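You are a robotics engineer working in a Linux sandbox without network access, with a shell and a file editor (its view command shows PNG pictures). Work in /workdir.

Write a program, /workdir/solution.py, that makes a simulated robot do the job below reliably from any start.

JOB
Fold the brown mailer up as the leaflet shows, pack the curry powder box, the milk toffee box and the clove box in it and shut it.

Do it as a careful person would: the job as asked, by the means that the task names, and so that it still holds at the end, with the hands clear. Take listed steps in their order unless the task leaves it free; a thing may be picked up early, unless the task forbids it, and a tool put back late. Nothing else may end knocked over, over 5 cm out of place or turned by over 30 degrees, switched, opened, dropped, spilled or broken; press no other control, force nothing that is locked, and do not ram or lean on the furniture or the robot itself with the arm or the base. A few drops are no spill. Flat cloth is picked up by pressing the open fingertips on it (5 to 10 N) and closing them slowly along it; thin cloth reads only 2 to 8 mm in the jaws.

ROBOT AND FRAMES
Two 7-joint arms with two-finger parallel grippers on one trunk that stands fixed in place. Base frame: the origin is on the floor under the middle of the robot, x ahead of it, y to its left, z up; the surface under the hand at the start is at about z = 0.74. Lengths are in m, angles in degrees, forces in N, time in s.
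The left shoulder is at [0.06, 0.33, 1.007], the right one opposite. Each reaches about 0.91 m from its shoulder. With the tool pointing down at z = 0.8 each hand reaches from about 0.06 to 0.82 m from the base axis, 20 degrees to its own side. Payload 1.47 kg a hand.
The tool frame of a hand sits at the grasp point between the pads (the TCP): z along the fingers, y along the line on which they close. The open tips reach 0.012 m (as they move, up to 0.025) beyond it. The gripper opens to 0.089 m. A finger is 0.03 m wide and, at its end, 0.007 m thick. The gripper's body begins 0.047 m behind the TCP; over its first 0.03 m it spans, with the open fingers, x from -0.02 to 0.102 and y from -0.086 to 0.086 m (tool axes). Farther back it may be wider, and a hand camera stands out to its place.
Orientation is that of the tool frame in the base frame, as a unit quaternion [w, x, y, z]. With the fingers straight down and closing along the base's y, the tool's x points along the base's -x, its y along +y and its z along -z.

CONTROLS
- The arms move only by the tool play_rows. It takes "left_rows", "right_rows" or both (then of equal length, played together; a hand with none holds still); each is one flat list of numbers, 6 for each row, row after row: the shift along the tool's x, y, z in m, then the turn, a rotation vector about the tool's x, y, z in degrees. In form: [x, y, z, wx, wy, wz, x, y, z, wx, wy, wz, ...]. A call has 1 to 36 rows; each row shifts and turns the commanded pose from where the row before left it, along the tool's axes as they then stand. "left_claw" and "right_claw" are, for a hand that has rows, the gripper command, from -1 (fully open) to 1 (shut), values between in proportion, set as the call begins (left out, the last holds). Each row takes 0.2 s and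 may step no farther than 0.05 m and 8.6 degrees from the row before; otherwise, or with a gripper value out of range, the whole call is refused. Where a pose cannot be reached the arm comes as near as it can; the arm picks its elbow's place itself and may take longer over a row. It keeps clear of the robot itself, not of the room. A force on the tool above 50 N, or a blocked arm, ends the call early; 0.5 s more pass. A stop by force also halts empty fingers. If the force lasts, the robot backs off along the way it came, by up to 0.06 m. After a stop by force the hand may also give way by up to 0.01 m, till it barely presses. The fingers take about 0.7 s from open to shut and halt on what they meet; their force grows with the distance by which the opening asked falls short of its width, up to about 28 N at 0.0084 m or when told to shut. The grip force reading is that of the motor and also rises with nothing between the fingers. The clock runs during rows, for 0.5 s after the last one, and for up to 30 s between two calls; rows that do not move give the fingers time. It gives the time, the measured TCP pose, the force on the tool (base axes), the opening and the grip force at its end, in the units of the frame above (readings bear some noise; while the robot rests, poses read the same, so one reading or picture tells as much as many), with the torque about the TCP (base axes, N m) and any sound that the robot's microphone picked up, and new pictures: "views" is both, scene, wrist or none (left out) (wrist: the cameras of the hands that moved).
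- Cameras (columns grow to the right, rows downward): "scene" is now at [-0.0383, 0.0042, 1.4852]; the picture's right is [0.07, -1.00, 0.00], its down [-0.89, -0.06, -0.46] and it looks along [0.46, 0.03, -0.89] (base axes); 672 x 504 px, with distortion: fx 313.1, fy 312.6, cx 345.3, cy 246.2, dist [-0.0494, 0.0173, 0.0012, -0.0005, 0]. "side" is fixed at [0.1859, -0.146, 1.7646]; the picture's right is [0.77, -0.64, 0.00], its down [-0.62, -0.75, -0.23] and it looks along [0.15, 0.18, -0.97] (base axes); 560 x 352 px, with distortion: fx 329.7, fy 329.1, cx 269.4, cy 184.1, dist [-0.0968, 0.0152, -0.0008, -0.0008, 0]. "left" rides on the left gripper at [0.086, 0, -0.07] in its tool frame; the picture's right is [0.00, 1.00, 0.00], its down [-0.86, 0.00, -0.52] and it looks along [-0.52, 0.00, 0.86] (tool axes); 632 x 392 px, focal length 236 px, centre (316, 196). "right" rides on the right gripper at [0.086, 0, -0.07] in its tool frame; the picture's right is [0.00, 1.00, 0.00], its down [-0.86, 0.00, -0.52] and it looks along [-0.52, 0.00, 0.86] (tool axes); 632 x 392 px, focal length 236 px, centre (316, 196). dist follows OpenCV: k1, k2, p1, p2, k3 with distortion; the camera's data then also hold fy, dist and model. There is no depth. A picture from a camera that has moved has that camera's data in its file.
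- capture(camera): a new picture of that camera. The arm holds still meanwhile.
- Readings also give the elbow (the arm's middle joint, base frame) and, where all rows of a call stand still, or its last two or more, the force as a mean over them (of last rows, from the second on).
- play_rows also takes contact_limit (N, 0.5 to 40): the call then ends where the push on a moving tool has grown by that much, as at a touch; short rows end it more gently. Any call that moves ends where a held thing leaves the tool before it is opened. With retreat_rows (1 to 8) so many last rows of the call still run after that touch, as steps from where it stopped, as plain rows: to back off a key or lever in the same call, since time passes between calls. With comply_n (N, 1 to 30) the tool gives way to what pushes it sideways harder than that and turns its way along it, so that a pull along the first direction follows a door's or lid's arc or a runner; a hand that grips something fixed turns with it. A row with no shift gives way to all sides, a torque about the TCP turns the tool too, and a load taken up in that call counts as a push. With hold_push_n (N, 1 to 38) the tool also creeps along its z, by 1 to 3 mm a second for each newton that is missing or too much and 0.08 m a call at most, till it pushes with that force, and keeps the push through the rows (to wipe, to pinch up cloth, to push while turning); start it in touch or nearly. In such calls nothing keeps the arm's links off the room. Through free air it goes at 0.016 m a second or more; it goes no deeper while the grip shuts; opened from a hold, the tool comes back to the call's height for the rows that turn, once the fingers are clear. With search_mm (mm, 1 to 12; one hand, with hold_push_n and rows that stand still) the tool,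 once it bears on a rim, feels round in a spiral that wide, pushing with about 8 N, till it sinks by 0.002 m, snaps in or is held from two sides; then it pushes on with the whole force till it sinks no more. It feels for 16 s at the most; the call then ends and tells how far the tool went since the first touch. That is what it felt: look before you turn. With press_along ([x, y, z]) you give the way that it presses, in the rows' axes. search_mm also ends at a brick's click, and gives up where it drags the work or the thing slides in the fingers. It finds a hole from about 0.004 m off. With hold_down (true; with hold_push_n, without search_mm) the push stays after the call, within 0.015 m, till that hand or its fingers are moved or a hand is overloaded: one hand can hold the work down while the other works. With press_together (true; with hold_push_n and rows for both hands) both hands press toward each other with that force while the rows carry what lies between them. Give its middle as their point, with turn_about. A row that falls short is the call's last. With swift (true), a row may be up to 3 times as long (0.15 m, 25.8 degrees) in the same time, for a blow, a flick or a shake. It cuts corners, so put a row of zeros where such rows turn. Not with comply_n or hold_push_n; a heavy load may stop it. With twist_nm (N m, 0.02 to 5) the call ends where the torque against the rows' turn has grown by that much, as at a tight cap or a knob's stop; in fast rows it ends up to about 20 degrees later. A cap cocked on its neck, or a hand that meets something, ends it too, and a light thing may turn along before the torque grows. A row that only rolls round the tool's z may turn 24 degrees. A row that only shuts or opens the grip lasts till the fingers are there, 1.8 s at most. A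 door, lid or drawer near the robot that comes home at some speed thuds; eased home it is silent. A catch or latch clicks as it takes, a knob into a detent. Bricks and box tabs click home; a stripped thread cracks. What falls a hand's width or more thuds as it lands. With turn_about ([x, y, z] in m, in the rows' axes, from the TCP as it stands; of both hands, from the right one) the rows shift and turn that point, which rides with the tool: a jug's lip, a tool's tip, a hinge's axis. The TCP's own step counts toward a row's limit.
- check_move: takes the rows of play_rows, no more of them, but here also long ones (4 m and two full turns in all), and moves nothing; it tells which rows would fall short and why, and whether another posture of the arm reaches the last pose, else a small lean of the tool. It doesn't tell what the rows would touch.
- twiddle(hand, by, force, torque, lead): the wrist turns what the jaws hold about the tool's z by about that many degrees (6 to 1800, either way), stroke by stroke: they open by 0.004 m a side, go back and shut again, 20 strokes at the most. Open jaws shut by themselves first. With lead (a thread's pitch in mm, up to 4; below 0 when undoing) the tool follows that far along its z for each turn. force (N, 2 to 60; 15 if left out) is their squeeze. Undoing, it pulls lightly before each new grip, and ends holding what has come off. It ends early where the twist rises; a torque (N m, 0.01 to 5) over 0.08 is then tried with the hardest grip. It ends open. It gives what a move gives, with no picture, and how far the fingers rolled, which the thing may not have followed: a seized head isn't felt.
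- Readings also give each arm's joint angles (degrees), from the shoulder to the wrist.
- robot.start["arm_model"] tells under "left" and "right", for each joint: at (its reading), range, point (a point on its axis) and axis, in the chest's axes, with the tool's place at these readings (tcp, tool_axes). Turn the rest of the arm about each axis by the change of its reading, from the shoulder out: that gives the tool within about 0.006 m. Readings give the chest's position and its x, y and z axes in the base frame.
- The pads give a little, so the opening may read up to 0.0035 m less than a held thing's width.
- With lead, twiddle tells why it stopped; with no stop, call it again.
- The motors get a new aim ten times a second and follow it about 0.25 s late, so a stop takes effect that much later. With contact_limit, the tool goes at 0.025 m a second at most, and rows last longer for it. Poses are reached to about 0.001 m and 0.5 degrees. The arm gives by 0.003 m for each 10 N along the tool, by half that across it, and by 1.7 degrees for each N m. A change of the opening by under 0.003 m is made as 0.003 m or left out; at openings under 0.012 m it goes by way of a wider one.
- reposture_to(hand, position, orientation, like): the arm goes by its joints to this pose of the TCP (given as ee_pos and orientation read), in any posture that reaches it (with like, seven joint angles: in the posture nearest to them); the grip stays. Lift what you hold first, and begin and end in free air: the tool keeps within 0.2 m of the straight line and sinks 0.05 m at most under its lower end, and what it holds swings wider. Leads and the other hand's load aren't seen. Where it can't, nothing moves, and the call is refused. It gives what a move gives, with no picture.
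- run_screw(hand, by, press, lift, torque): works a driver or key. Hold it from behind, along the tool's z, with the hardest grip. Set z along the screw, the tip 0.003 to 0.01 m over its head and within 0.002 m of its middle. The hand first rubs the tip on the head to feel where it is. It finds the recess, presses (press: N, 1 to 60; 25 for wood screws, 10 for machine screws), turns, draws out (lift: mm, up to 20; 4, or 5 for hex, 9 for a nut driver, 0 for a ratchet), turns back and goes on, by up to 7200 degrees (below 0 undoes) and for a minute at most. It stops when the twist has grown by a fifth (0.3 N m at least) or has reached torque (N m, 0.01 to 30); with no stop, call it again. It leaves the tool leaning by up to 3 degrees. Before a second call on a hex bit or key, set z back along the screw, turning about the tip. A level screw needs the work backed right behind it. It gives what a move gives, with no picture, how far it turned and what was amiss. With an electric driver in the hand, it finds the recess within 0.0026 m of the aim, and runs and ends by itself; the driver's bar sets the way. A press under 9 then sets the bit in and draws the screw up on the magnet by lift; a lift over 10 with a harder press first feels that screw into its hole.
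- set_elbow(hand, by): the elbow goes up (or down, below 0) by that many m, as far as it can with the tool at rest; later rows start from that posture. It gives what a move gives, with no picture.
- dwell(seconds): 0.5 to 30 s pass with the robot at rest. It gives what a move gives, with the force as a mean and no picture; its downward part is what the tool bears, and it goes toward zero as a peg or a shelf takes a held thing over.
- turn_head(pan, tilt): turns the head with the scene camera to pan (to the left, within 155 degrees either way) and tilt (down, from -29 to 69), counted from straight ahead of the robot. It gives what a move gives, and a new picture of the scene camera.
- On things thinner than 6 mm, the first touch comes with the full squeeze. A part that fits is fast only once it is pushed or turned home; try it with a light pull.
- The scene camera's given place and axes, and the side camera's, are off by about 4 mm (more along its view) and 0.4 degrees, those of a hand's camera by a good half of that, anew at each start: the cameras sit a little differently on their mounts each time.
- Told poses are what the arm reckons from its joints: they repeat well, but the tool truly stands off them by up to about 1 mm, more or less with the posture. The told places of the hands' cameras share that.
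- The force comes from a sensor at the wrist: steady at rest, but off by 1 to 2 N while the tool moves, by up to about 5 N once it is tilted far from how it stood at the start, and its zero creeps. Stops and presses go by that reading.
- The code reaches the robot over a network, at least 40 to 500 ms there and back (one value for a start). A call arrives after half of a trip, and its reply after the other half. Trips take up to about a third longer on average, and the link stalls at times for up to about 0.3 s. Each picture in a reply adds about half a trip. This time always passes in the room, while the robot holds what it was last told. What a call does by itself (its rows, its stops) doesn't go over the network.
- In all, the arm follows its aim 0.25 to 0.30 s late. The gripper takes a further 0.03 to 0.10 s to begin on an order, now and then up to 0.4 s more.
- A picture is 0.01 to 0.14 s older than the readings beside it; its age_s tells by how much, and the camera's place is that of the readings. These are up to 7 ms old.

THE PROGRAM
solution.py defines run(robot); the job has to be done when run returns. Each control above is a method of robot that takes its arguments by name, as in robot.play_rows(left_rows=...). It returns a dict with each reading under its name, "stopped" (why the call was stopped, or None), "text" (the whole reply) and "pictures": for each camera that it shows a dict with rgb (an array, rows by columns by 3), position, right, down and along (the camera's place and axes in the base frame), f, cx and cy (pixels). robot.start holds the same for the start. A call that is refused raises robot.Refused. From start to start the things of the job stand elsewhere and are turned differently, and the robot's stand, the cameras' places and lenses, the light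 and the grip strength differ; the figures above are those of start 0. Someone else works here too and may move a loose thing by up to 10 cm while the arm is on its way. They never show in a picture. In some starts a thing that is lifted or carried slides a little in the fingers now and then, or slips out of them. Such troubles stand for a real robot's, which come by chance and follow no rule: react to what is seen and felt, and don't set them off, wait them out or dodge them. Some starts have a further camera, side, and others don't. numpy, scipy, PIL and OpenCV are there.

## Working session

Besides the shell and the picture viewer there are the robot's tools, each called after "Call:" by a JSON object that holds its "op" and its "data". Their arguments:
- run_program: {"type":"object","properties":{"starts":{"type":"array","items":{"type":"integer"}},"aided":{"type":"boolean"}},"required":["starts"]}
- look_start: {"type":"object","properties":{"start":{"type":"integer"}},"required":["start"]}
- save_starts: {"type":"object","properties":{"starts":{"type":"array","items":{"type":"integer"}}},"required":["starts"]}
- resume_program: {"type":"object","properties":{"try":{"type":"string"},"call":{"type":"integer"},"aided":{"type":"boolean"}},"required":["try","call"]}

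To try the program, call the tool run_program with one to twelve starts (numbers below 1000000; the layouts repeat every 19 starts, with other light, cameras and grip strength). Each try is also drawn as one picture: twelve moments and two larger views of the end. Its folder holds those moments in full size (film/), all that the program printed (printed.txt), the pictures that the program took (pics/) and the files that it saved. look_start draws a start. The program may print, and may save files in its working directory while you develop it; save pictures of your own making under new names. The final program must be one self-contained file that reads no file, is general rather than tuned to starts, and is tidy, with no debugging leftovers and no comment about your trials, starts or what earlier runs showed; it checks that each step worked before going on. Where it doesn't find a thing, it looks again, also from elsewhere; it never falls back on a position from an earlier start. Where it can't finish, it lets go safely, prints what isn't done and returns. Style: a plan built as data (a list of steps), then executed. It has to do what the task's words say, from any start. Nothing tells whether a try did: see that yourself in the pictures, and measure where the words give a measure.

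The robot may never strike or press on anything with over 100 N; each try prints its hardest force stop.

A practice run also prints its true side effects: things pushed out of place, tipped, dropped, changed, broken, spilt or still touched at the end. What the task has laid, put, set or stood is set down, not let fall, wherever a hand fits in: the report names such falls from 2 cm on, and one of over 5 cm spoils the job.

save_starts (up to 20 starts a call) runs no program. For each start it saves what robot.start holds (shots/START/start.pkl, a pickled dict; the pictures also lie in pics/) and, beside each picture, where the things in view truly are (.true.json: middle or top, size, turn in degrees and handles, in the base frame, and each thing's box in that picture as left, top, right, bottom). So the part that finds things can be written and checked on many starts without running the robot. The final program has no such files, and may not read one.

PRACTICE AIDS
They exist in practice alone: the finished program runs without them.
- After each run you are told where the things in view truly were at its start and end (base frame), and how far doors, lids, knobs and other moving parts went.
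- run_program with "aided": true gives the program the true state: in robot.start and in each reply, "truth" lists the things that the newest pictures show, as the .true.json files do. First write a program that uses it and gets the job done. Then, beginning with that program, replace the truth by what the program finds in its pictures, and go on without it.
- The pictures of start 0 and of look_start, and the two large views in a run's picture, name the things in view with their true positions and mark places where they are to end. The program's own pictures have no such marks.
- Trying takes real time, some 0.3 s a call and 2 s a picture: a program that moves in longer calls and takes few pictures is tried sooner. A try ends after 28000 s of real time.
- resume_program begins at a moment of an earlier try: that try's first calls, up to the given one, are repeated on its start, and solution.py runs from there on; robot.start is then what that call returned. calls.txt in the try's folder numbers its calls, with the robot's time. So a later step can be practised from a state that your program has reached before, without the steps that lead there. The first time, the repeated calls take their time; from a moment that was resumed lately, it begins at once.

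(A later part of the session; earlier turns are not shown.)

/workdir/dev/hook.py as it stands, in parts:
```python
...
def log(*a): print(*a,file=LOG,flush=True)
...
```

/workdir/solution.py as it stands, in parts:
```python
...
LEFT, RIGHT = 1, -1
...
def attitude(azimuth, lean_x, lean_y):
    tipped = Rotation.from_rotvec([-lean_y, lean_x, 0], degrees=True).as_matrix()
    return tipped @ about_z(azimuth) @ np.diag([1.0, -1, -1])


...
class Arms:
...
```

```bash
cd /workdir && cat src/f_fold.py
```

```text
# ---------------------------------------------------------------- folding the tray

NEAR_EDGE = (-15, 0, 0)
CAMERA_EDGE = (15, 0, 0)
FINGER = np.array([(x, y * half, z) for x in (-15, 15) for y in (-1, 1) for half, z in ((6.5, 0), (12, -10))])


class Lever:
    """A hand at work on one wall: x points out from the floor's middle and y along the crease."""

    def __init__(self, hand, frame, heading, turn, gap):
        self.hand, self.frame, self.turn, self.gap = hand, frame.turned(heading), turn, gap
        self.flip = np.array([cos(turn), cos(turn), 1])
        self.inward = -self.frame.axes[:, 0]

    def __call__(self, x, y, z, lean=(0, 0), spin=0, at=NEAR_EDGE):
        return Stance(self.hand, self.frame, self.turn + spin, lean, self.flip * at, self.gap)(x, y, z)

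    def tip(self, at=NEAR_EDGE):
        return self.hand.tip(self.frame, self.flip * at)

    def force(self):
        return self.hand.force(self.frame)


def outer_face(hinge, along, angle):
    """The point (x, z) on the outside of a wall that stands at this angle."""
    return np.array([hinge + along * cos(angle) + 1.5 * sin(angle), 1.5 + along * sin(angle) - 1.5 * cos(angle)])


def pin(hand, stance, u, v, force):
    """Set shut fingers on the card and leave them pressing."""
    hand.go(stance(u, v, 40), step=25)
    hand.go(stance(u, v, 13), step=10)
    if not hand.go(stance(u, v, -4), step=3, touch=3):
        raise Snag("there is no card under the holding hand")
    hand.bear_down(force, rest=6)


def pry(lever, edge, y, force, lift, strides):
    """Walk two fingers in turn up the cut edge of flat card, pressing on it, until both are under it."""
    hand, half = lever.hand, lever.gap / 2 + 3.5

    def corner(finger):
        return -15, finger * half, 0

    def on(finger, x, z, roll, spin):
        return lever(x, y - finger * half, z, (0, roll * finger), -spin * finger, corner(finger))

    hand.go(on(1, edge + 8, 32, 0, 4), gap=lever.gap, rest=1, step=25)
    hand.go(on(1, edge + 8, 6, 0, 4), step=5, guard=4)
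    if not hand.go(on(1, edge + 8, -4, 0, 4), step=3, touch=2):
        raise Snag("there is no table in front of the card's edge")
    low = lever.tip(corner(1))[2] + 0.6
    hand.go(on(1, edge + 7, low, 0, 4))
    if not hand.go(on(1, edge - 8, low, 0, 4), step=2, touch=2):
        raise Snag("the card's edge was not felt")
    hand.push(force, lever.inward, rest=4)
    roll, finger = np.degrees(np.arcsin(lift / (lever.gap + 10))), 1
    for _ in range(strides):
        x = lever.tip(corner(finger))[0]
        hand.push(force, lever.inward, on(finger, x, low + lift, roll, 4), on(finger, x, low + lift, roll, 0),
                  on(-finger, x, low + 0.3, -roll, 4), step=1, turn=1.5)
        finger = -finger
    x = lever.tip(corner(finger))[0]
    hand.push(force, lever.inward, on(finger, x, low + 1, 0, 4), on(finger, x, low + 1, 0, 0), step=1.5, turn=2)
    return lever.tip()[0]


def push_onto_table(job):
    """Push the flat blank on by its front edge if there is no table for the fingers in front of it."""
    hand = job.right
    for _ in range(3):
        job.look(hand)
        short = 10 - job.table.depth(job.frame.to_base([[-127, -72, 0], [-127, -12, 0]])).min()
        if short <= 0:
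            return
        lever, travel = Lever(hand, job.frame, 180, 0, 70), min((short + 8) / cos(job.frame.yaw), 70)
        hand.go(lever(-15, 0, 200), lever(-15, 0, 20), gap=lever.gap)
        hand.go(lever(-15, 0, -4), step=3, touch=2)
        low = lever.tip()[2] - CARD + 0.9
        hand.go(lever(-15, 0, 20), lever(127, 0, 20), lever(127, 0, 8), step=20)
        hand.go(lever(127, 0, low), lever(117 - travel, 0, low), step=4, guard=10)
        hand.go(lever(125 - travel, 0, low), lever(125 - travel, 0, 100), step=20)
        job.mailer = job.mailer.moved([*job.frame.to_base([travel, 0, 0])[:2], job.frame.yaw])
    raise Snag("the blank still hangs over the table's edge")


def raise_front_wall(job):
    holder, hand, y = job.left, job.right, 42
    push_onto_table(job)
    stance = Stance(holder, job.frame, -90, (40, 10))
    job.perch(holder)
    holder.go(stance(32, 10, 200, lean=(0, 0)), stance(32, 10, 100))
    pin(holder, stance, 32, 10, 30)
    job.confirm(hand)
    lever = Lever(hand, job.frame, 180, 0, 40)
    hand.go(lever(125, y, 150), gap=lever.gap)
    pry(lever, 117, y, 6, lift=6, strides=3)
    for before, angle in ((15, 30), (30, 45), (45, 58)):
        x, z = lever.tip()[::2] + outer_face(0, 60.5, angle) - outer_face(0, 60.5, before)
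        hand.push(5, lever.inward, lever(x, y, z), step=1.5)

    def against(angle):
        x, z = outer_face(52, 52, angle)
        return lever(x, y, z)

    hand.go(lever(outer_face(52, 60.5, 70)[0], y, 46), *map(against, range(90, 151, 10)), step=5, rest=2)
    job.arms.dwell(6)
    hand.go(*map(against, range(140, 89, -10)), lever(85, y, 50), lever(90, y, 100), step=8)
    job.note({"front wall": 84})
    job.perch(hand, lever(90, y, 200))
    holder.rise(100)
    job.perch(holder, stance(32, 10, 200, lean=(0, 0)))


def draw(job, hand, grip, goal):
    """Slide the mailer, held in the pose that grip gives for its frame, to the place goal."""
    places = np.linspace(job.mailer.place, goal, 6)[1:]
    hand.go(*(grip(job.mailer.moved(place).frame) for place in places), step=10, turn=3, rest=2)
    job.mailer = job.mailer.moved(goal)


def footprint(job):
    """The zones that the mailer itself takes up on the table."""
    zones = []
    for corners in job.mailer.corners().values():
        low, high = job.frame.from_base(corners).min(0), job.frame.from_base(corners).max(0)
        if low[2] < 20 and min(high[:2] - low[:2]) > 20:
            zones.append(Zone((low[0], high[0]), (low[1], high[1]), Table.HEIGHTS[0]))
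    return zones


def better_place(job, needs):
    job.update_boxes(job.look(job.right))
    return job.table.best_place(job.mailer.place, needs, footprint(job), job.boxes.values())


def draw_by_front_wall(job, needs):
    """Make room for a piece of work by drawing the mailer along by its front wall."""
    hand, goal = job.right, better_place(job, needs)
    if goal is None:
        return

    def grip(frame, z=28):
        return Stance(hand, frame, 90, (0, -10))(-59, -40, z)

    hand.go(grip(job.frame, 200), grip(job.frame, 80), gap=34)
    hand.go(grip(job.frame), step=5, guard=4)
    grasp(hand, 1, 6)
    draw(job, hand, grip, goal)
    hand.go(gap=34, rest=3)
    hand.rise(170)
    job.perch(hand)


def grasp(hand, least, most, *poses):
    hand.go(*poses, gap=0, rest=5)
    if not least - 1 < hand.opening() < most:
        raise Snag(f"the {hand.name} fingers shut to {hand.opening():.0f} mm, not on what they should")


def raise_back_wall(job):
    """Lift the back wall by the far end of the lid, then crease it from behind."""
    holder, hand, y, length = job.right, job.left, -35, 224.3
    job.look(holder)
    stance = Stance(holder, job.frame, -90, (0, -30), CAMERA_EDGE)
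    holder.go(stance(-25, -145, 200, lean=(0, 0)), stance(-25, -145, 130))
    pin(holder, stance, -25, -145, 30)
    job.perch(hand)
    job.confirm(hand)
    lever = Lever(hand, job.frame, 0, -180, 40)
    hand.go(lever(260, y, 200), lever(289, y, 80), gap=lever.gap)
    start = np.degrees(np.arcsin(34 / length))
    hinge = pry(lever, 281, y, 3, lift=11, strides=4) - length * cos(start) + 1.5

    def under_edge(angle):
        return lever(hinge + np.interp(angle, [start, 30], [length, length - 1.5]) * cos(angle), y,
                     length * sin(angle) - np.interp(angle, [start, 90], [33, 12]))

    def behind(angle, along, spin=180):
        x, z = outer_face(hinge, along, angle)
        return lever(x + 15, y, z, spin=spin, at=(0, 0, 0))

    for angles in [[angle] for angle in (12, 16, 20, 24, 28, 33, 39, 46)] + [[55, 65, 75, 85]]:
        hand.go(*map(under_edge, angles), step=6, rest=3)
        if lever.force()[0] > 2.2:
            hinge += min(2, 0.6 * (lever.force()[0] - 1.6))
    hand.go(*(behind(angle, 205, 0) for angle in (95, 105, 115)), step=12)
    hand.go(behind(120, 205), gap=0)
    hand.go(behind(122, 150), behind(120, 100), behind(120, 52), step=10)
    hand.go(behind(130, 52), behind(138, 52), step=4, rest=2)
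    hand.push(11, lever.frame.axes @ [-sin(140), 0, cos(140)], rest=36)
    clear = Stance(hand, job.frame, 0)
    hand.go(*(behind(angle, 52) for angle in (140, 125, 115)), clear(75, y, 50, lean=(5, 0)),
            clear(130, y, 55, lean=(5, 0)), step=10)
    job.note({"back wall": 80})
    job.perch(hand, clear(130, y, 265))
    holder.rise(120)
    job.perch(holder)


def fold_ear(job, side, end):
    """Push an ear of the back wall (end 1) or the front wall (end -1) well past square, so that it stays in."""
    hand, angles = job.hands[side], [30, 40, 60, 90, 110, 130]

    def against(angle, away=0):
        if end < 0:
            azimuth, lean = (-135, (0, 8)) if side == LEFT else (-45, (-10, -10))
        else:
            azimuth = side * np.interp(angle, angles, [5, 15, 20, 30, 30, 30])
            lean = (np.interp(angle, angles, [-26, -24, -22, -20, -22, -16]),
                    side * np.interp(angle, angles, [38, 35, 35, 35, 38, 42]))
        corners = FINGER @ attitude(azimuth, *lean).T
        along = np.array([-end * sin(angle), side * cos(angle), 0])
        normal = np.array([end * cos(angle), side * sin(angle), 0])
        corner = corners[np.argmin(corners @ normal)]
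        out = np.interp(angle, [60, 80], [45, 41]) if end > 0 else 39
        place = ([end * 57.5, side * 92.4, 7 - corners[:, 2].min()]
                 + along * (out - 0.7 * corner @ along) + normal * (1.5 + away - corner @ normal))
        return Stance(hand, job.frame, azimuth, lean)(*place)

    ready = against(-12, 6)
    outside = [ready + [*(job.frame.axes @ [0, side * out, up]), 0, 0, 0] for out, up in ((70, 130), (30, 25))]
    hand.go(np.array([*job.perch_pose(hand)[:3], ready[3], 0, 0]), outside[0], gap=0)
    hand.go(outside[1], step=25)
    hand.go(ready, step=8)
    hand.go(*map(against, (0, 15, 30, 45, 60, 75, 90, 105, 120, 130, 138)), step=6, rest=2)
    job.arms.dwell(5)
    hand.go(*map(against, (125, 110, 95, 80)), against(68, 4), step=8)
    hand.go(hand.shifted(job.frame, -25 * (end > 0), 60 * side, 80), step=20)
    job.note({f"{hand.name} {'back' if end > 0 else 'front'} ear": 80})


def fold_ears(job, side):
    holder, hand = job.hands[-side], job.hands[side]
    job.look(holder)
    azimuth, lean, u, v = (-180, (-5, 4), -30, 40) if holder.side == LEFT else (-90, (-5, -12), -4, -55)
    stance = Stance(holder, job.frame, azimuth, lean, CAMERA_EDGE)
    job.perch(hand)
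    holder.go(stance(-40, 130 * holder.side, 200), stance(u, v, 90))
    pin(holder, stance, u, v, 25)
    job.confirm(hand)
    for end in (1, -1):
        fold_ear(job, side, end)
    job.perch(hand)
    holder.rise(80)
    job.perch(holder)


def hold_front_wall(job):
    """The right hand holds the front wall upright and the floor down."""
    hand = job.right
    stance = Stance(hand, job.frame, -90, (0, -6), CAMERA_EDGE)
    hand.go(stance(-60, -55, max(hand.tip(job.frame)[2], 100)), stance(-60, -55, 80), gap=34)
    hand.go(stance(-60, -55, 40), stance(-56.5, -55, 8), step=10)
    grasp(hand, 1, 6, stance(-56.5, -55, 6))
    hand.bear_down(22, rest=12)


def grip_side_wall(job, side, u, z, lean):
    """The hand of this side takes hold of its finished wall. Gives the grip's pose for any frame."""
    hand = job.hands[side]

    def grip(frame, height=z):
        return Stance(hand, frame, -180 * side, (lean, 0))(u, side * 92.3, height)

    hand.go(grip(job.frame, 130) + [*job.frame.axes @ [-20, 0, 0], 0, 0, 0], grip(job.frame, 80), gap=30)
    hand.go(grip(job.frame), step=10, guard=8)
    grasp(hand, 7, 13)
    return grip


def let_go_of_wall(job, hand):
    hand.go(gap=30, rest=4)
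    hand.rise(100)


def lining_face(angle, along, wall):
    """The point (v, z) on the outside of the lining, when it has turned this far down from upright."""
    return np.array([95.8 - 7 * sin(wall) - along * sin(angle) + 1.5 * cos(angle),
                     62.4 + 7 * cos(wall) + along * cos(angle) + 1.5 * sin(angle)])


def astride(job, side):
    """Makes poses of a hand over its side wall, from the place (v, z) of its inner finger and the opening."""
    stance = Stance(job.hands[side], job.frame, -180 * side, (-8, 0))
    return lambda v, z, gap=0: stance(-2, side * (v + gap / 2), z, gap=gap)


def lift_side_wall(job, side):
    """Raise a side wall and turn its lining over the ears until it lies level."""
    hand, over = job.hands[side], astride(job, side)
    lever = Lever(hand, job.frame, 90 * side, -180 * side, 52)
    hand.go(lever(170, 0, 200), lever(232, 0, 130), gap=lever.gap)
    hinge = pry(lever, 224.5, 0, 3.5, lift=9, strides=3) - 124.5
    for angles in ((12, 14, 16, 18), (24, 30), (40, 50, 60, 68)):
        hand.go(*(lever(hinge + 126 * cos(angle), 0, 127 * sin(angle), at=(-15, 0, -21),
                        lean=(np.interp(angle, [10, 18, 40, 68], [0, 35, 35, 0]), 0)) for angle in angles),
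                step=6, turn=5, rest=2)
    x, _, z = lever.tip()
    hand.go(*(Stance(hand, job.frame, -side * (90 + spin), (-8 * spin / 90, 0))(
        -2, side * (x + 15 * cos(spin) + 12 * sin(spin)), z) for spin in range(0, 91, 15)), gap=0, step=8)
    hand.go(over(135, 95), over(116, 92), step=6)
    hand.go(*(over(*lining_face(angle, 21, max(angle - 12, angle / 2)) + [6.5, 1]) for angle in (15, 35, 55, 75, 90)),
            step=4, rest=2)


def lock_side_wall(job, side):
    """Straddle the wall, bring its lining down inside, squeeze it in and press its tabs into the floor."""
    hand, over = job.hands[side], astride(job, side)
    hand.go(over(70, 72), over(60, 76), step=4, rest=2)
    for gap in (14, 25, 36, 47, 56):
        hand.go(over(60 - 0.08 * gap, 76, gap), gap=gap, step=8)
    hand.go(over(53, 66, 56), over(50, 57, 56), step=4, rest=2)
    for angle, along in ((115, 43), (130, 45), (143, 49), (153, 52), (160, 52)):
        v, z = lining_face(angle, along, 88) + [0, 1]
        hand.go(over(v, z, 99.5 - v), gap=99.5 - v, step=4, rest=2)
    for gap in (23, 17, 11, 0, 0, 0):
        z += np.clip(0.4 * (hand.force(job.frame)[2] + 1), 0, 3)
        hand.go(over(98 - max(gap, 10), z, max(gap, 10)), gap=gap, step=2, rest=3)
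        if hand.opening() < 10.2:
            break
    for _ in range(3):
        if job.arms.heard("click"):
            break
        hand.go(hand.shifted(job.frame, 0, 0, -2), step=1, rest=2)
    hand.go(gap=24, rest=4)
    hand.resync()
    hand.go(over(80.3, 85, 24), step=10)
    hand.go(over(91, 80), gap=0, rest=3)
    hand.go(over(91, 58), step=3, touch=3)
    hand.push(24, [0, 0, -1], rest=12)
    hand.rise(70)
    job.note({f"{hand.name} {part}": 90 for part in ("wall", "ridge", "lining", "back ear", "front ear")}
             | {"front wall": 89, "back wall": 89})


def fold_left_wall(job):
    """The first side wall closes only while the front wall and the back wall are held upright."""
    holder, hand = job.right, job.left
    job.look(holder)
    job.perch(hand)
    holder.go(Stance(holder, job.frame, -90)(-40, -130, 200))
    hold_front_wall(job)
    job.confirm(hand)
    lift_side_wall(job, LEFT)
    let_go_of_wall(job, holder)
    behind = Stance(holder, job.frame, -90, (0, -22))
    holder.go(behind(-60, -70, 260), behind(130, -55, 260), behind(130, -55, 200), gap=0)
    holder.go(behind(47, -55, 200), step=10, rest=2)
    hand.go(astride(job, LEFT)(74, 64), step=2, rest=2)
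    holder.go(behind(110, -55, 200), behind(110, -55, 260), step=15)
    holder.go(behind(-60, -70, 260), behind(-60, -70, 130))
    hold_front_wall(job)
    lock_side_wall(job, LEFT)
    job.perch(hand)
    let_go_of_wall(job, holder)
    job.perch(holder)


def fold_right_wall(job, needs):
    holder, hand = job.left, job.right
    goal = better_place(job, needs)
    job.look(holder)
    grip = grip_side_wall(job, LEFT, -4, 11, -10)
    if goal is not None:
        draw(job, holder, grip, goal)
    holder.bear_down(20, rest=12)
    job.perch(hand)
    job.confirm(hand)
    lift_side_wall(job, RIGHT)
    hand.go(astride(job, RIGHT)(74, 64), step=2, rest=2)
    lock_side_wall(job, RIGHT)
    job.perch(hand)
    let_go_of_wall(job, holder)
    job.perch(holder)
```

```bash
cd /workdir && cat src/g_shut.py src/h_plan.py dev/hook.py dev/drive.py tools/b.sh tools/l.sh
```

```text
# ---------------------------------------------------------------- packing and shutting

def pack(job, name, v):
    """Set a box into the tray lengthwise from front to back, at v."""
    hand, kind = job.right, BOXES[name]
    job.update_boxes(job.look(hand))
    job.perch(job.left)
    box = job.boxes[name]
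    azimuth = wrapped(box.frame.yaw - 100, 180) + 100
    for _ in range(4):
        pick = Stance(hand, Frame(*box.frame.origin, azimuth), 0, (12, 0), gap=kind.width)
        aside = Stance(hand, job.frame, azimuth - job.frame.yaw)(-10, -260, 200)
        hand.go(aside, pick(0, 0, 200), pick(0, 0, 60), gap=kind.width + 20)
        seen = find_box(name, job.view(hand), job.mailer, box.frame.origin, 150)
        if seen is None:
            raise Snag(f"the {name} is not under the hand")
        off, box = np.linalg.norm(seen.place[:2] - box.place[:2]), seen
        azimuth += wrapped(box.frame.yaw - azimuth, 180)
        if off < 15:
            break
    pick = Stance(hand, Frame(*box.frame.origin, azimuth), 0, (12, 0), gap=kind.width)
    hand.go(pick(0, 0, 35), step=15)
    hand.go(pick(0, 0, 9), step=5, guard=4)
    grasp(hand, kind.width - 4, kind.width + 3)
    put = Stance(hand, job.frame, 180, (-12, 0), gap=kind.width)
    inner = np.clip(v, -36, 36)
    hand.go(pick(0, 0, 90), put(-10, -260, 90, azimuth=azimuth - job.frame.yaw), put(-10, -260, 90),
            put(3, inner, 90), step=25, carrying=True)
    hand.go(put(3, inner, 20), step=10, carrying=True)
    hand.go(put(3, inner, 7), step=2, touch=2, carrying=True)
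    hand.go(gap=kind.width + 5, rest=3)
    hand.resync()
    hand.go(put(3, inner, 50), step=15)
    if v != inner:
        behind = np.sign(v) * (kind.width / 2 + 13)
        hand.go(put(3, inner - 1.2 * behind, 45), gap=0, rest=2)
        hand.go(put(3, inner - 1.2 * behind, 13), step=5, guard=4)
        hand.go(put(3, v - behind, 13), step=4)
        hand.go(put(3, v - 1.2 * behind, 13), put(3, 0, 50), step=15)
    job.packed.append(name)
    del job.boxes[name]
    job.perch(hand, put(-10, 0, 150))


def fold_wing(job, side):
    """Fold a wing of the lid in, while the other hand steadies the lid by its flap."""
    holder, hand = job.hands[-side], job.hands[side]
    job.look(holder)
    job.perch(hand)
    clamp = Stance(holder, job.frame, -90)
    holder.go(clamp(-20, 150 * holder.side, 260), clamp(52, 35 * holder.side, 260), gap=50)
    holder.go(clamp(52, 35 * holder.side, 195), step=10)
    grasp(holder, 1, 6, clamp(56, 35 * holder.side, 195))
    holder.bear_down(5, rest=6)
    job.confirm(hand)
    stance = Stance(hand, job.frame, -180 * side, (0, 55 * side))
    corners = FINGER @ attitude(-180 * side, 0, 55 * side).T

    def against(angle, away=0):
        along, normal = np.array([-sin(angle), side * cos(angle), 0]), np.array([cos(angle), side * sin(angle), 0])
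        corner = np.array([np.interp(angle, [60, 120], [-15, 15]), -4 * side, 0])
        out = np.interp(angle, [0, 60, 90, 105], [30, 36, 40, 38])
        return stance(*[56, 84.4 * side, 128] + along * (out - corner @ along)
                      + normal * (1.5 + away - (corners @ normal).min()))

    hand.go(stance(0, 200 * side, 190, lean=(0, 30 * side)), stance(85, 180 * side, 160))
    hand.go(against(0, 12), step=10)
    hand.go(*map(against, (0, 15, 30, 45, 60, 75, 90, 105, 120, 135, 146)), step=6, rest=2)
    job.arms.dwell(5)
    hand.go(*map(against, (135, 120, 105, 90)), against(75, 8), step=8)
    job.note({f"{hand.name} wing": 85})
    job.perch(hand, hand.shifted(job.frame, -10, 60 * side, 40))
    holder.go(gap=40, rest=3)
    holder.rise(65)
    job.perch(holder)


def lid_point(lid, along, out):
    """The point (u, z) that lies out from the lid's middle plane, when it has turned this far from upright."""
    return np.array([57 - along * sin(lid) + out * cos(lid), 62.4 + along * cos(lid) + out * sin(lid)])


def flap_point(lid, flap, along, out):
    return lid_point(lid, 109.6, 0) + lid_point(lid + flap, along, out) - lid_point(0, 0, 0)


def fold_flap(job):
    """Kink the flap at its crease, then press it well past square."""
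    holder, hand = job.right, job.left
    job.look(holder)
    job.perch(hand)
    grip_side_wall(job, RIGHT, -30, 24, -14)
    holder.bear_down(15, rest=10)
    job.confirm(hand)

    def clamp(angle, along):
        u, z = flap_point(0, angle, along, 0)
        return Stance(hand, job.frame, -90, (-angle, 0))(u, 45, z)

    def press(angle, along=54, above=0):
        u, z = flap_point(2, angle, along, 1.5)
        return Stance(hand, job.frame, -180, (0, 10), (0 if along == 54 else -15, 6.5, 0))(u, 35, z + above)

    hand.go(Stance(hand, job.frame, -90)(-20, 150, 270), clamp(0, 100), gap=50)
    hand.go(clamp(0, 22.5), step=10)
    grasp(hand, 1, 6)
    hand.go(*(clamp(angle, 22.5) for angle in (10, 20, 30, 40, 50)), turn=5, rest=3)
    job.arms.dwell(3)
    hand.go(clamp(40, 22.5), clamp(27, 22.5), turn=5)
    hand.go(gap=30, rest=3)
    hand.resync()
    hand.go(clamp(27, 90), step=15)
    hand.go(press(25, above=50), gap=0)
    hand.go(press(25, above=3), step=15)
    hand.go(*map(press, (35, 50, 60, 70, 80, 90)), press(100, 40), press(110, 40), step=5, rest=2)
    job.arms.dwell(4)
    hand.go(press(95, 40), press(80), press(65), press(60, above=50), step=8)
    job.note({"flap": 64})
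    job.perch(hand)
    let_go_of_wall(job, holder)
    job.perch(holder)


def shut_lid(job):
    """The right hand turns the lid down while the left keeps the flap bent, so that it goes inside the front wall."""
    left, right = job.left, job.right
    job.look(right)
    job.look(left)
    on_lid = Stance(right, job.frame, 0, (12, -20), (-15, 6.5, 0))
    on_flap = Stance(left, job.frame, -180, (-8, 20), (-15, 6.5, 0))

    def lid(angle, along=60, away=0):
        u, z = lid_point(angle, along, away - 1.5)
        return on_lid(u, 0, z)

    def flap(lid_angle, angle, away=0):
        u, z = flap_point(lid_angle, angle, 37, 1.5 + away)
        return on_flap(u, 0, z)

    right.go(on_lid(0, -170, 240, lean=(0, 0)), on_lid(110, -60, 240), gap=0)
    right.go(lid(2, 110, 25), lid(2, 60, 25), step=20)
    right.go(lid(2, 60, 4), step=8)
    left.go(flap(3, 62, 30), gap=0, step=25)
    left.go(flap(3, 62, 8), step=8)
    path = [(6, 70), (12, 80), (20, 90), (30, 95), (40, 100), (48, 106), (54, 112), (58, 112), (62, 112), (68, 108)]
    job.arms.play({left: [flap(*angles) for angles in path], right: [lid(angles[0]) for angles in path]}, step=5, rest=2)
    left.go(flap(68, 100), flap(68, 100, 14), step=5, rest=2)
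    left.go(on_flap(-100, 150, 180, lean=(0, 14)))
    right.go(lid(72), lid(78, 62), lid(84, 70), lid(88, 80), step=4, rest=2)
    right.push(12, [0, 0, -1], rest=15)
    job.arms.dwell(5)
    right.go(right.shifted(job.frame, 0, 0, 14), step=2, rest=2)
    job.note({"lid": 90, "flap": 90, "left wing": 90, "right wing": 90})
    right.rise(120)
    job.perch(right)
    job.perch(left)


# ---------------------------------------------------------------- the plan

def mirrored_zone(zone):
    return Zone(zone.u, (-zone.v[1], -zone.v[0]), zone.height)


BACK_WALL_ROOM = Needs(75, [Zone((281, 322), (-70, 0), 3), Zone((281, 365), (-100, 30), 100)])
EAR_ZONES = [Zone((-110, 110), (92, 165), 3), Zone((-130, 140), (92, 260), 65)]
SIDE_WALL_ZONES = [Zone((-42, 42), (220, 265), 3), Zone((-78, 78), (220, 275), 35), Zone((-65, 65), (220, 345), 65)]
EAR_ROOM = Needs(90, EAR_ZONES + [mirrored_zone(zone) for zone in EAR_ZONES])
LEFT_WALL_ROOM = Needs(90, SIDE_WALL_ZONES)
RIGHT_WALL_ROOM = Needs(90, [mirrored_zone(zone) for zone in SIDE_WALL_ZONES])

Step = namedtuple("Step", "name act details")
PLAN = [
    Step("find the blank and the boxes", survey, ()),
    Step("raise the front wall", raise_front_wall, ()),
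    Step("make room behind the lid", draw_by_front_wall, (BACK_WALL_ROOM,)),
    Step("raise the back wall", raise_back_wall, ()),
    Step("make room beside the ears", draw_by_front_wall, (EAR_ROOM,)),
    Step("fold the right ears in", fold_ears, (RIGHT,)),
    Step("fold the left ears in", fold_ears, (LEFT,)),
    Step("make room beside the left wall", draw_by_front_wall, (LEFT_WALL_ROOM,)),
    Step("fold and lock the left wall", fold_left_wall, ()),
    Step("fold and lock the right wall", fold_right_wall, (RIGHT_WALL_ROOM,)),
    Step("pack the curry powder box", pack, ("curry powder box", 54)),
    Step("pack the milk toffee box", pack, ("milk toffee box", -54)),
    Step("pack the clove box", pack, ("clove box", 0)),
    Step("fold the left wing in", fold_wing, (LEFT,)),
    Step("fold the right wing in", fold_wing, (RIGHT,)),
    Step("fold the flap", fold_flap, ()),
    Step("shut the lid", shut_lid, ()),
]


def run(robot):
    job = Job(robot)
    for step in PLAN:
        step.act(job, *step.details)


# ---- dev hook
import pickle, sys, time
np.set_printoptions(suppress=True,linewidth=200,precision=1)
LOG=open('log.txt','w')
def log(*a): print(*a,file=LOG,flush=True)
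SHORT={'back wall':'B','front wall':'F','lid':'Lid','tuck flap':'T'}
def short(n):
    n=n.replace('brown mailer ','')
    if n in SHORT: return SHORT[n]
    w=n.split(); return w[0][0]+{'back ear':'BE','front ear':'FE','outer wall':'O','inner wall':'I','wall top':'Top','lid wing':'W'}[' '.join(w[1:])]
def true_pose(T):
    m=T['brown mailer']; O=np.array(m['centre'][:2])*1000; yaw=m['yaw']+90
    K={'left outer wall':(0,95.8),'right outer wall':(0,-95.8),'back wall':(56.5,0),'front wall':(-56.5,0)}
    a=[(0,0)]; q=[O]
    for k,v in K.items():
        if 'brown mailer '+k in T: a.append(v); q.append(np.array(T['brown mailer '+k]['pivot'][:2])*1000)
    a=np.array(a)@[1,1j]; q=np.array(q)@[1,1j]
    if len(a)>2:
        w=np.degrees(np.angle(np.sum((q-q.mean())*np.conj(a-a.mean())))); yaw=(yaw+w)/2
        o=np.mean(q-a*np.exp(1j*np.radians(yaw))); O=o.real,o.imag
    return np.array([*O,yaw])
xyz=lambda b:np.array([b.state[k] for k in('x','y','yaw')])
class Spy:
    def __init__(s,r,n=0): s.r=r; s.start=r.start; s.Refused=r.Refused; s.n=n; s.truth={t['name']:t for t in r.start.get('truth',[])}; s.job=None; s.track=[]
    def __getattr__(s,name):
        def call(**k):
            rep=getattr(s.r,name)(**k); s.n+=1
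            if rep.get('truth'): s.truth={t['name']:t for t in rep['truth']}
            f=sys._getframe(1); who=[]
            while f and len(who)<2:
                if f.f_code.co_name not in('play','go','push','call','bear_down','rise','dwell','spied'): who.append(f'{f.f_code.co_name}')
                f=f.f_back
            if name in('play_rows','dwell') and s.job:
                A=s.job.arms; old=A.reply; A.reply=rep; fr=s.job.mailer.frame; txt=''
                for h in A.hands.values():
                    if h.name+'_rows' in k or name=='dwell':
                        e=h.measured()-h.aim; txt+=f" {h.name[0]}{h.tip(fr)} F{h.force(fr)}"
                        if h.name+'_claw' in k: txt+=f' g{h.opening():.1f}'
                        J=np.array(rep[h.name+'_joint angles'])
                        if not rep['stopped'] and 'hold_push_n' not in k and (np.linalg.norm(e[:3])>3.5 or np.linalg.norm(e[3:])>1.5): txt+=f" ERR{np.round(e).astype(int)} J{np.round(J).astype(int)}"
                        s.track.append((s.n,who[0],h.name,h.measured(),h.opening(),J,np.array(rep[h.name+'_elbow']),xyz(s.job.mailer)))
                A.reply=old; st=rep['stopped']
                log(s.n,who[0],' '.join(txt.replace('[ ','[').split()).replace('[ ','['),('TOUCH' if 'as much as' in st else 'HELD' if 'held thing' in st else 'STOP '+st[:90]) if st else '',rep.get('heard') or '')
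            for c,p in (rep.get('pictures') or {}).items():
                pickle.dump(dict(p={k:v for k,v in p.items() if k!='rgb'},truth=s.truth,who=who,state=s.job.mailer.state if s.job else None),open(f'cap_{s.n:03d}_{c}.pkl','wb'))
            return rep
        return call
    def angles(s): return ' '.join(f"{short(n)}={t['now']+0:.0f}" for n,t in sorted(s.truth.items()) if 'now' in t and 'mailer' in n and abs(t['now'])>1)
    def error(s,b): return xyz(b)-true_pose(s.truth) if 'brown mailer' in s.truth else None
import base64, zlib, traceback
RESUME=None; UNTIL=99
#RESUME_HERE
_locate=Job.locate; _fitted=Job.fitted; _best=Table.best_place
def fitted(self,view,mailer=None):
    f=_fitted(self,view,mailer); self.lastfit=f; return f
Job.fitted=fitted
def spied(self,hand):
    try: r=_locate(self,hand)
    finally:
        f=self.lastfit; log('   >>',self.robot.n,hand.name[0],f.body.place,'err',self.robot.error(f.body),'sup %.2f'%f.support,np.array([f.doubt[k] for k in('x','y','yaw')]),self.robot.angles())
    return r
Job.locate=spied
def best(self,now,needs,fp,boxes):
    g=_best(self,now,needs,fp,boxes); p=np.array([now if g is None else g]); br=self.box_room(boxes)
    log('   PLACE',now,'->',g,'crowding',self.crowding(p,fp,br),self.crowding(p,needs.zones,br),'depth',self.depth(p)); return g
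Table.best_place=best
def snapshot(job):
    return dict(state=job.mailer.state,table=job.table and job.table.__dict__,boxes={k:b.state for k,b in job.boxes.items()},packed=job.packed,head=job.head.__dict__,hands={s:(h.camera.__dict__,h.aim,h.gap) for s,h in job.hands.items()})
def restore(job,d):
    job.mailer.state=d['state']; job.packed=d['packed']; job.head.__dict__=d['head']
    if d['table']: job.table=Table.__new__(Table); job.table.__dict__=d['table']
    for k,st in d['boxes'].items():
        q=BOXES[k]; b=Body({"box":Panel(None,(0,0),0,mirrored([(-q.length/2,q.width/2),(q.length/2,q.width/2)]))},q.height,0); b.state=st; job.boxes[k]=b
    for s,(c,aim,gap) in d['hands'].items(): h=job.hands[s]; h.camera.__dict__=c; h.aim=aim; h.gap=gap; h.resync()
def run(robot):
    robot=Spy(robot); job=Job(robot); robot.job=job; first=0
    if RESUME:
        d=pickle.loads(zlib.decompress(base64.b64decode(RESUME))); restore(job,d); first=d['step']; robot.n=d['n']
    try:
        for i,step in list(enumerate(PLAN))[first:UNTIL]:
            open(f'state_{i:02d}.z','wb').write(zlib.compress(pickle.dumps(snapshot(job)|dict(step=i,n=robot.n))))
            log('==',i,step.name,'n',robot.n,'t %.0f'%job.arms.reply['t'])
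            if 'carry_out' in globals():
                if not carry_out(job,step): log('== GAVE UP'); break
            else: step.act(job,*step.details)
        else: job.look(job.left); job.look(job.right); log('== END',robot.angles())
    except Exception as e:
        log('== FAILED',traceback.format_exc()[-700:]); robot.capture(camera='scene'); log(robot.angles())
    pickle.dump(robot.track,open('track.pkl','wb'))
cd /workdir; cat src/*.py "$@" > solution.py; python3 -m py_compile solution.py
cd /workdir; R=$(ls -d runs/* | tail -1); echo $R; cat $R/log.txt | cut -c1-${1:-220}
```

```bash
cd /workdir && ls runs/043_start9 runs/043_start9/film; tail -n 4 runs/043_start9/calls.txt | cut -c1-700; grep -n "def front\|def stepF\|def raise" dev/*.py | head
```

```text
runs/043_start9:
calls.txt
cap_001_scene.pkl
cap_004_left.pkl
cap_009_left.pkl
cap_011_left.pkl
cap_013_left.pkl
cap_016_right.pkl
cap_018_right.pkl
cap_020_right.pkl
cap_023_right.pkl
cap_030_right.pkl
cap_037_right.pkl
cap_039_scene.pkl
film
film.png
log.txt
pics
printed.txt
solution.py
state_00.z
state_01.z
track.pkl

runs/043_start9/film:
00_0s.png
01_0s.png
02_12s.png
03_20s.png
04_30s.png
05_36s.png
06_52s.png
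07_57s.png
08_63s.png
09_70s.png
10_79s.png
11_80s.png
36 76.3 s play_rows
37 76.6 s capture
38 79.1 s play_rows
39 79.4 s capture
dev/fold.py:58:def front(b):
```

```bash
cd /workdir && sed -n 1,75p dev/fold.py | cut -c1-230; cat tools/clear.py | head -50
```

```text
def sd(a): return np.sin(np.radians(a))
def cd(a): return np.cos(np.radians(a))
class Side:
    """poses in the frame of one wall: x outward from the floor's middle, s along the hinge (to the left of outward)"""
    def __init__(s,b,h,az,turn=0): s.b,s.h,s.az,s.turn=b,h,az,turn; s.M=rz(az); s.flip=np.array([cd(turn),cd(turn),1]) if turn%180==0 else np.ones(3)
    def __call__(s,x,y,z,lean=0,roll=0,yaw=0,pt=(0,0,0),gap=None):
        p=s.M@[x,y,z]; l=s.M@[lean,roll,0]
        return s.b.P(s.h,*p,s.az+s.turn+yaw,l[0],l[1],pt=s.flip*pt,gap=gap)
    def tip(s,pt=(0,0,0)): return s.M.T@s.b.tip(s.h,s.flip*pt)
    def force(s): return s.M.T@s.b.force(s.h)
    def along(s,d): return s.b.along(s.h,s.M@np.array(d,float))
    def move(s,w,gap=None,**k):
        if gap is not None: k[s.h[0]+'gap']=gap
        return s.b.move(**{s.h:w},**k)
    def settle(s,w,**k):
        s.b.sync(s.h); return s.move(w,**k)

def hold(b,h,pose,N=25):
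    b.move(**{h:pose(40)}); b.move(**{h:pose(13)})
    b.move(**{h:pose(-2)},step=3,contact_limit=3,tag='hold')
    b.move(**{h:b.cmd[h]},hold=6,hold_push_n=N,hold_down=True,press_along=b.along(h,[0,0,-1]))
def up(b,h,dz):
    b.sync(h); b.move(**{h:[b.rel(h,dz=8),b.rel(h,dz=dz)]},step=20)
def look(b,cam='side'):
    b.cap(cam); b.frame_truth()
def dwell(b,t,tag=''):
    b.last=b.r.dwell(seconds=t); log('   dwell',tag,np.round(b.force('left'),1),np.round(b.force('right'),1),b.ang())
C=(-15,0,0)
def pry(S,edge,y,N,h=6,n=3,g=40):
    b=S.b; w=g/2+3.5; PT={1:(-15,w,0),-1:(-15,-w,0)}
    def at(s,x,z,roll,yaw): return S(x,y-w*s,z,roll=roll*s,yaw=-yaw*s,pt=PT[s],gap=g)
    S.move(at(1,edge+8,30,0,4),gap=g,hold=1)
    S.move(at(1,edge+8,6,0,4))
    S.move(at(1,edge+8,-3,0,4),step=3,contact_limit=2,tag='table')
    z0=S.tip(PT[1])[2]+0.6
    S.move(at(1,edge+7,z0,0,4))
    S.move(at(1,edge-8,z0,0,4),step=2,contact_limit=2,tag='edge')
    k=lambda:dict(hold_push_n=N,press_along=S.along([-1,0,0]))
    S.move(b.cmd[S.h],hold=4,tag='press',**k())
    r=np.degrees(np.arcsin(h/(g+10))); s=1
    for i in range(n):
        x=S.tip(PT[s])[0]
        S.move([at(s,x,z0+h,r,4),at(s,x,z0+h,r,0),at(-s,x,z0+.3,-r,4)],step=1,ang=1.5,tag='walk',**k()); s=-s
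    x=S.tip(PT[s])[0]
    S.move([at(s,x,z0+1,0,4),at(s,x,z0+1,0,0)],step=1.5,ang=2,tag='level',**k())
    return S.tip(C)
def on(hinge,r,th): return np.array([hinge+r*cd(th)+1.5*sd(th),1.5+r*sd(th)-1.5*cd(th)])
def swing(S,y,x,L,z0,T,Fmax):
    ph=np.degrees(np.arcsin(z0/L)); hx=x-L*cd(ph)+1.5; log('hinge',hx)
    def edge(t): return S(hx+np.interp(t,[ph,30],[L,L-1.5])*cd(t),y,L*sd(t)-np.interp(t,[ph,90],[z0-1,12]),pt=C)
    S.b.sync(S.h)
    for t in T:
        S.move([edge(q) for q in np.atleast_1d(t)],step=6,hold=3,tag=f'arc{t}')
        f=S.force()[0]
        if f>Fmax: hx+=min(2,(f-Fmax+.6)*.6)
    log('hinge',hx)
    return hx
def front(b):
    L=lambda *a,**k:b.P('left',*a,**k); R=lambda *a,**k:b.P('right',*a,**k)
    b.move(left=L(0,100,220,-90),right=R(-100,-200,220,170),lgap=0,rgap=0)
    b.move(left=L(32,10,100,90,40,10),right=R(-140,-40,80,170))
    hold(b,'left',lambda z:L(32,10,z,90,40,10),30)
    b.cap(); b.watch=['F','lFE']
    S=Side(b,'right',180); y=42
    pry(S,117,y,6); th=15
    for t in (30,45,58):
        x,_,z=S.tip(C); d=on(0,60.5,t)-on(0,60.5,th); th=t
        S.move(S(x+d[0],y,z+d[1],pt=C),step=1.5,hold_push_n=5,press_along=S.along([-1,0,0]),tag='arc')
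    def push(th,r=52): x,z=on(52,r,th); return S(x,y,z,pt=C)
    S.move([S(on(52,60.5,70)[0],y,46,pt=C)]+[push(t) for t in range(90,151,10)],step=5,hold=2,tag='over')
    dwell(b,6)
    S.move([push(t) for t in range(140,89,-10)]+[S(85,y,50,pt=C),S(90,y,100,pt=C)],step=8,hold=2,tag='free')
    up(b,'left',100)
    b.move(left=L(0,200,220,0),right=R(-60,-100,200,90))
def drag(b,x,y,yaw):
import numpy as np,cv2
from scipy.spatial.transform import Rotation as Rot
def rz(a): return Rot.from_euler('z',a,degrees=True).as_matrix()
def attitude(az,lu,lv): return Rot.from_rotvec([-lv,lu,0],degrees=True).as_matrix()@rz(az)@np.diag([1.,-1,-1])
def reach(g): return 25.6-55+np.sqrt(55**2-(g/2-9)**2)
def sd(a): return np.sin(np.radians(a))
def cd(a): return np.cos(np.radians(a))
def hand(g):
    "boxes (name,x0,x1,y0,y1,h0,h1), h up from the tips"
    r=reach(g); B=[]
    for s in(-1,1):
        for n,x,a,b,h0,h1 in(('tip',15,0,6.5,0,10),('fing',15,0,12,10,44),('l1',15,0,25,44,55),('l2',15,0,49-g*.08,55,r+50)):
            y=sorted((s*(g/2+a),s*(g/2+b))); B.append((n,-x,x,*y,h0,h1))
    B+=[('body',-20,20,-50-g*.3,50+g*.3,r+47,r+80),('body2',-37,37,-50,50,r+80,r+150),('dark',-60,-37,-18,18,r+82,r+120),
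        ('cam',68,104,-21,21,r+50,r+90),('brk',20,70,-12,12,r+62,r+100),('wrist',-42,42,-42,42,r+150,r+290)]
    return B
def poly(P,st=3):
    P=np.array(P,np.float32); lo,hi=P.min(0),P.max(0)
    G=[(x,y) for x in np.arange(lo[0],hi[0],st) for y in np.arange(lo[1],hi[1],st) if cv2.pointPolygonTest(P,(float(x),float(y)),False)>=0]
    for a,b in zip(P,np.roll(P,1,0)): G+=list(np.linspace(a,b,int(np.linalg.norm(a-b)/2)+2))
    return np.array(G)
WING=poly([(2,0),(5,10),(10,20),(18,30),(30,40),(50,50),(84,50),(102,0)]); EAR=poly([(2,0),(2,50),(43,50),(56,27),(58,0)])
def mailer(B=85,F=85,Lid=0,T=0,W=(0,0),BE=(0,0),FE=(0,0),sides=(0,0)):
    o={}
    def panel(O,A,Bv,P): return O+P[:,:1]*A+P[:,1:]*Bv
    V=np.array([0,1.,0]); dirn=lambda t,e=1:np.array([e*cd(t),0,sd(t)])
    R=lambda a,w:poly([(0,-w),(a,-w),(a,w),(0,w)])
    Ob=np.array([56.5,0,1.5]); Of=np.array([-56.5,0,1.5]); Ol=Ob+60.9*dirn(B); Ot=Ol+109.6*dirn(B+Lid)
    o['B']=panel(Ob,dirn(B),V,R(60.9,92)); o['F']=panel(Of,dirn(F,-1),V,R(60.5,92))
    o['Lid']=panel(Ol,dirn(B+Lid),V,R(109.6,84)); o['T']=panel(Ot,dirn(B+Lid+T),V,poly([(0,-78),(40,-78),(50,-72),(54,-60),(54,60),(50,72),(40,78),(0,78)]))
        c='lr'[i]
        o[c+'W']=panel(Ol+84.4*s*V,dirn(B+Lid),s*V*cd(W[i])+dirn(B+Lid+90)*sd(W[i]),WING)
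        o[c+'BE']=panel(Ob+92.4*s*V,dirn(B),s*V*cd(BE[i])+dirn(B+90)*sd(BE[i]),EAR)
        o[c+'FE']=panel(Of+92.4*s*V,dirn(F,-1),s*V*cd(FE[i])+dirn(F+90,-1)*sd(FE[i]),EAR)
        if sides[i]:
            for n,v in(('O',95.8),('I',88.8)): o[c+n]=panel(np.array([0,s*v,1.5]),np.array([0,0,1.]),np.array([1.,0,0]),R(62,56))
    o['table']=panel(np.array([0,0,1.5]),np.array([1.,0,0]),V,np.array([(x,y) for x in range(-300,300,8) for y in range(-400,400,8)],float))
    return o
def clear(tip,R,g,M,skip=()):
    out=[]
    for k,P in M.items():
        Q=(P-tip)@R*[1,1,-1]
        for n,*b in hand(g):
            if (k,n) in skip or k in skip: continue
            b=np.array(b).reshape(3,2); d=np.maximum(b[:,0]-Q,Q-b[:,1])
            out.append((round(float((np.linalg.norm(np.maximum(d,0),axis=1)+np.minimum(d.max(1),0)).min())-1.5,1),k,n))
    return sorted(out)
```

```bash
cd /workdir && cat > tools/r.sh <<'EOF'
# usage: r.sh run step [until] : build solution.py that resumes at this step of that run
cd /workdir; python3 - "$@" <<'PY'
import sys,glob,base64,zlib,pickle,os
run=glob.glob(f'runs/{int(sys.argv[1]):03d}_*')[0]; z=open(f'{run}/state_{int(sys.argv[2]):02d}.z','rb').read()
src=''.join(open(f).read() for f in sorted(glob.glob('src/*.py'))+['dev/hook.py','dev/drive.py'])
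until=sys.argv[3] if len(sys.argv)>3 else '99'
src=src.replace('#RESUME_HERE',f"RESUME='{base64.b64encode(z).decode()}'; UNTIL={until}")
open('solution.py','w').write(src); compile(src,'s','exec')
print('try',os.path.basename(run),'call',pickle.loads(zlib.decompress(z))['n'],len(z))
PY
EOF
cat > dev/x2.py <<'EOF'
def run(robot):
    import json
    m=robot.start.get('arm_model')
    log([ (j['range']) for j in m['right']['joints']] if m and 'joints' in m['right'] else str(m)[:1500])
    A=Arms(robot); h=A.hands[RIGHT]; log(h.aim, robot.start['right_elbow'], robot.start['left_elbow'], robot.start['left_ee_pos'],robot.start['left_joint angles'])
    ax=attitude(*h.aim[3:])
    for d in ([-36,42,-16],[-36,42,-80],[0,40,0],[-36,0,0]):
        r=robot.check_move(right_rows=(ax.T@d/1000).tolist()+[0,0,0]); log(d,r['text'][:700])
EOF
sh tools/b.sh dev/hook.py dev/x2.py
```

```text
(no output)
```

Call:
{"op": "resume_program", "data": {"try": "043_start9", "call": 38}}

```text
start 9: the program ran to its end; ended at 80 s after 4 calls; force stops 0; side effects: mailer is still touched; picture: runs/044_start9/film.png
truly, at the start (base frame, m): brown mailer middle [0.337, 0.163, 0.741], turned -98.0 degrees; curry powder box middle [0.524, -0.062, 0.75], turned 18.0 degrees; brown mailer inside top [0.341, 0.162, 0.743], turned -98.0 degrees; milk toffee box middle [0.406, -0.136, 0.749], turned 9.0 degrees; clove box middle [0.547, -0.166, 0.749], turned -154.0 degrees; brown mailer back wall middle [0.423, 0.151, 0.741], turned to -0.0 degrees (shut 90.0, open 0.0); brown mailer left back ear middle [0.438, 0.267, 0.741], turned to 0.0 degrees (shut 90.0, open 0.0); brown mailer lid middle [0.508, 0.139, 0.741], turned to -0.0 degrees (shut 90.0, open 0.0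); brown mailer left lid wing middle [0.523, 0.245, 0.741], turned to 0.0 degrees (shut 90.0, open 0.0); brown mailer left outer wall middle [0.354, 0.288, 0.741], turned to -0.0 degrees (shut 90.0, open 0.0); brown mailer right inner wall middle [0.311, -0.029, 0.741], turned to 0.0 degrees (shut 90.0, open 0.0); brown mailer right back ear middle [0.406, 0.035, 0.741], turned to 0.0 degrees (shut 90.0, open 0.0); brown mailer right lid wing middle [0.494, 0.033, 0.741], turned to 0.0 degrees (shut 90.0, open 0.0); cup lid middle [0.485, -0.322, 0.746], turned 90.0 degrees; brown mailer right wall top middle [0.315, 0.004, 0.741], turned to 0.0 degrees (shut 90.0, open 0.0); brown mailer left wall top middle [0.358, 0.321, 0.741], turned to 0.0 degrees (shut 90.0, open 0.0)
truly, at the end (base frame, m): brown mailer middle [0.349, 0.161, 0.741], turned -98.0 degrees; curry powder box middle [0.524, -0.062, 0.75], turned 18.0 degrees; brown mailer inside top [0.353, 0.16, 0.743], turned -98.0 degrees; milk toffee box middle [0.406, -0.136, 0.749], turned 9.0 degrees; clove box middle [0.547, -0.166, 0.749], turned -154.0 degrees; brown mailer back wall middle [0.435, 0.149, 0.741], turned to 0.0 degrees (shut 90.0, open 0.0); brown mailer left back ear middle [0.45, 0.265, 0.741], turned to 0.0 degrees (shut 90.0, open 0.0); brown mailer left outer wall middle [0.366, 0.286, 0.741], turned to 0.0 degrees (shut 90.0, open 0.0); brown mailer lid middle [0.52, 0.137, 0.742], turned to 0.0 degrees (shut 90.0, open 0.0); brown mailer front wall middle [0.263, 0.173, 0.742], turned to -0.0 degrees (shut 90.0, open 0.0); brown mailer right back ear middle [0.417, 0.033, 0.742], turned to 0.0 degrees (shut 90.0, open 0.0); brown mailer right outer wall middle [0.331, 0.036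, 0.742], turned to 0.0 degrees (shut 90.0, open 0.0); brown mailer left wall top middle [0.371, 0.32, 0.742], turned to -0.0 degrees (shut 90.0, open 0.0); brown mailer left lid wing middle [0.535, 0.243, 0.742], turned to 0.0 degrees (shut 90.0, open 0.0); brown mailer left front ear middle [0.28, 0.289, 0.742], turned to 0.0 degrees (shut 90.0, open 0.0); brown mailer right lid wing middle [0.505, 0.031, 0.742], turned to 0.0 degrees (shut 90.0, open 0.0)
truly, parts that move: brown mailer back wall turns from 90 (shut) to 0 (open) degrees: -0 at the start, -0 to -0 on the way, 0 at the end; brown mailer left back ear turns from 90 (shut) to 0 (open) degrees: 0 at the start, 0 to 0 on the way, 0 at the end; brown mailer lid turns from 90 (shut) to 0 (open) degrees: -0 at the start, -0 to -0 on the way, 0 at the end; brown mailer left lid wing turns from 90 (shut) to 0 (open) degrees: 0 at the start, 0 to 0 on the way, 0 at the end; brown mailer left outer wall turns from 90 (shut) to 0 (open) degrees: -0 at the start, -0 to -0 on the way, 0 at the end; brown mailer right inner wall turns from 90 (shut) to 0 (open) degrees: 0 at the start, 0 to 0 on the way, -0 at the end; brown mailer right back ear turns from 90 (shut) to 0 (open) degrees: 0 at the start, 0 to 0 on the way, 0 at the end; brown mailer right lid wing turns from 90 (shut) to 0 (open) degrees: 0 at the start, 0 to 0 on the way, 0 at the end
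```

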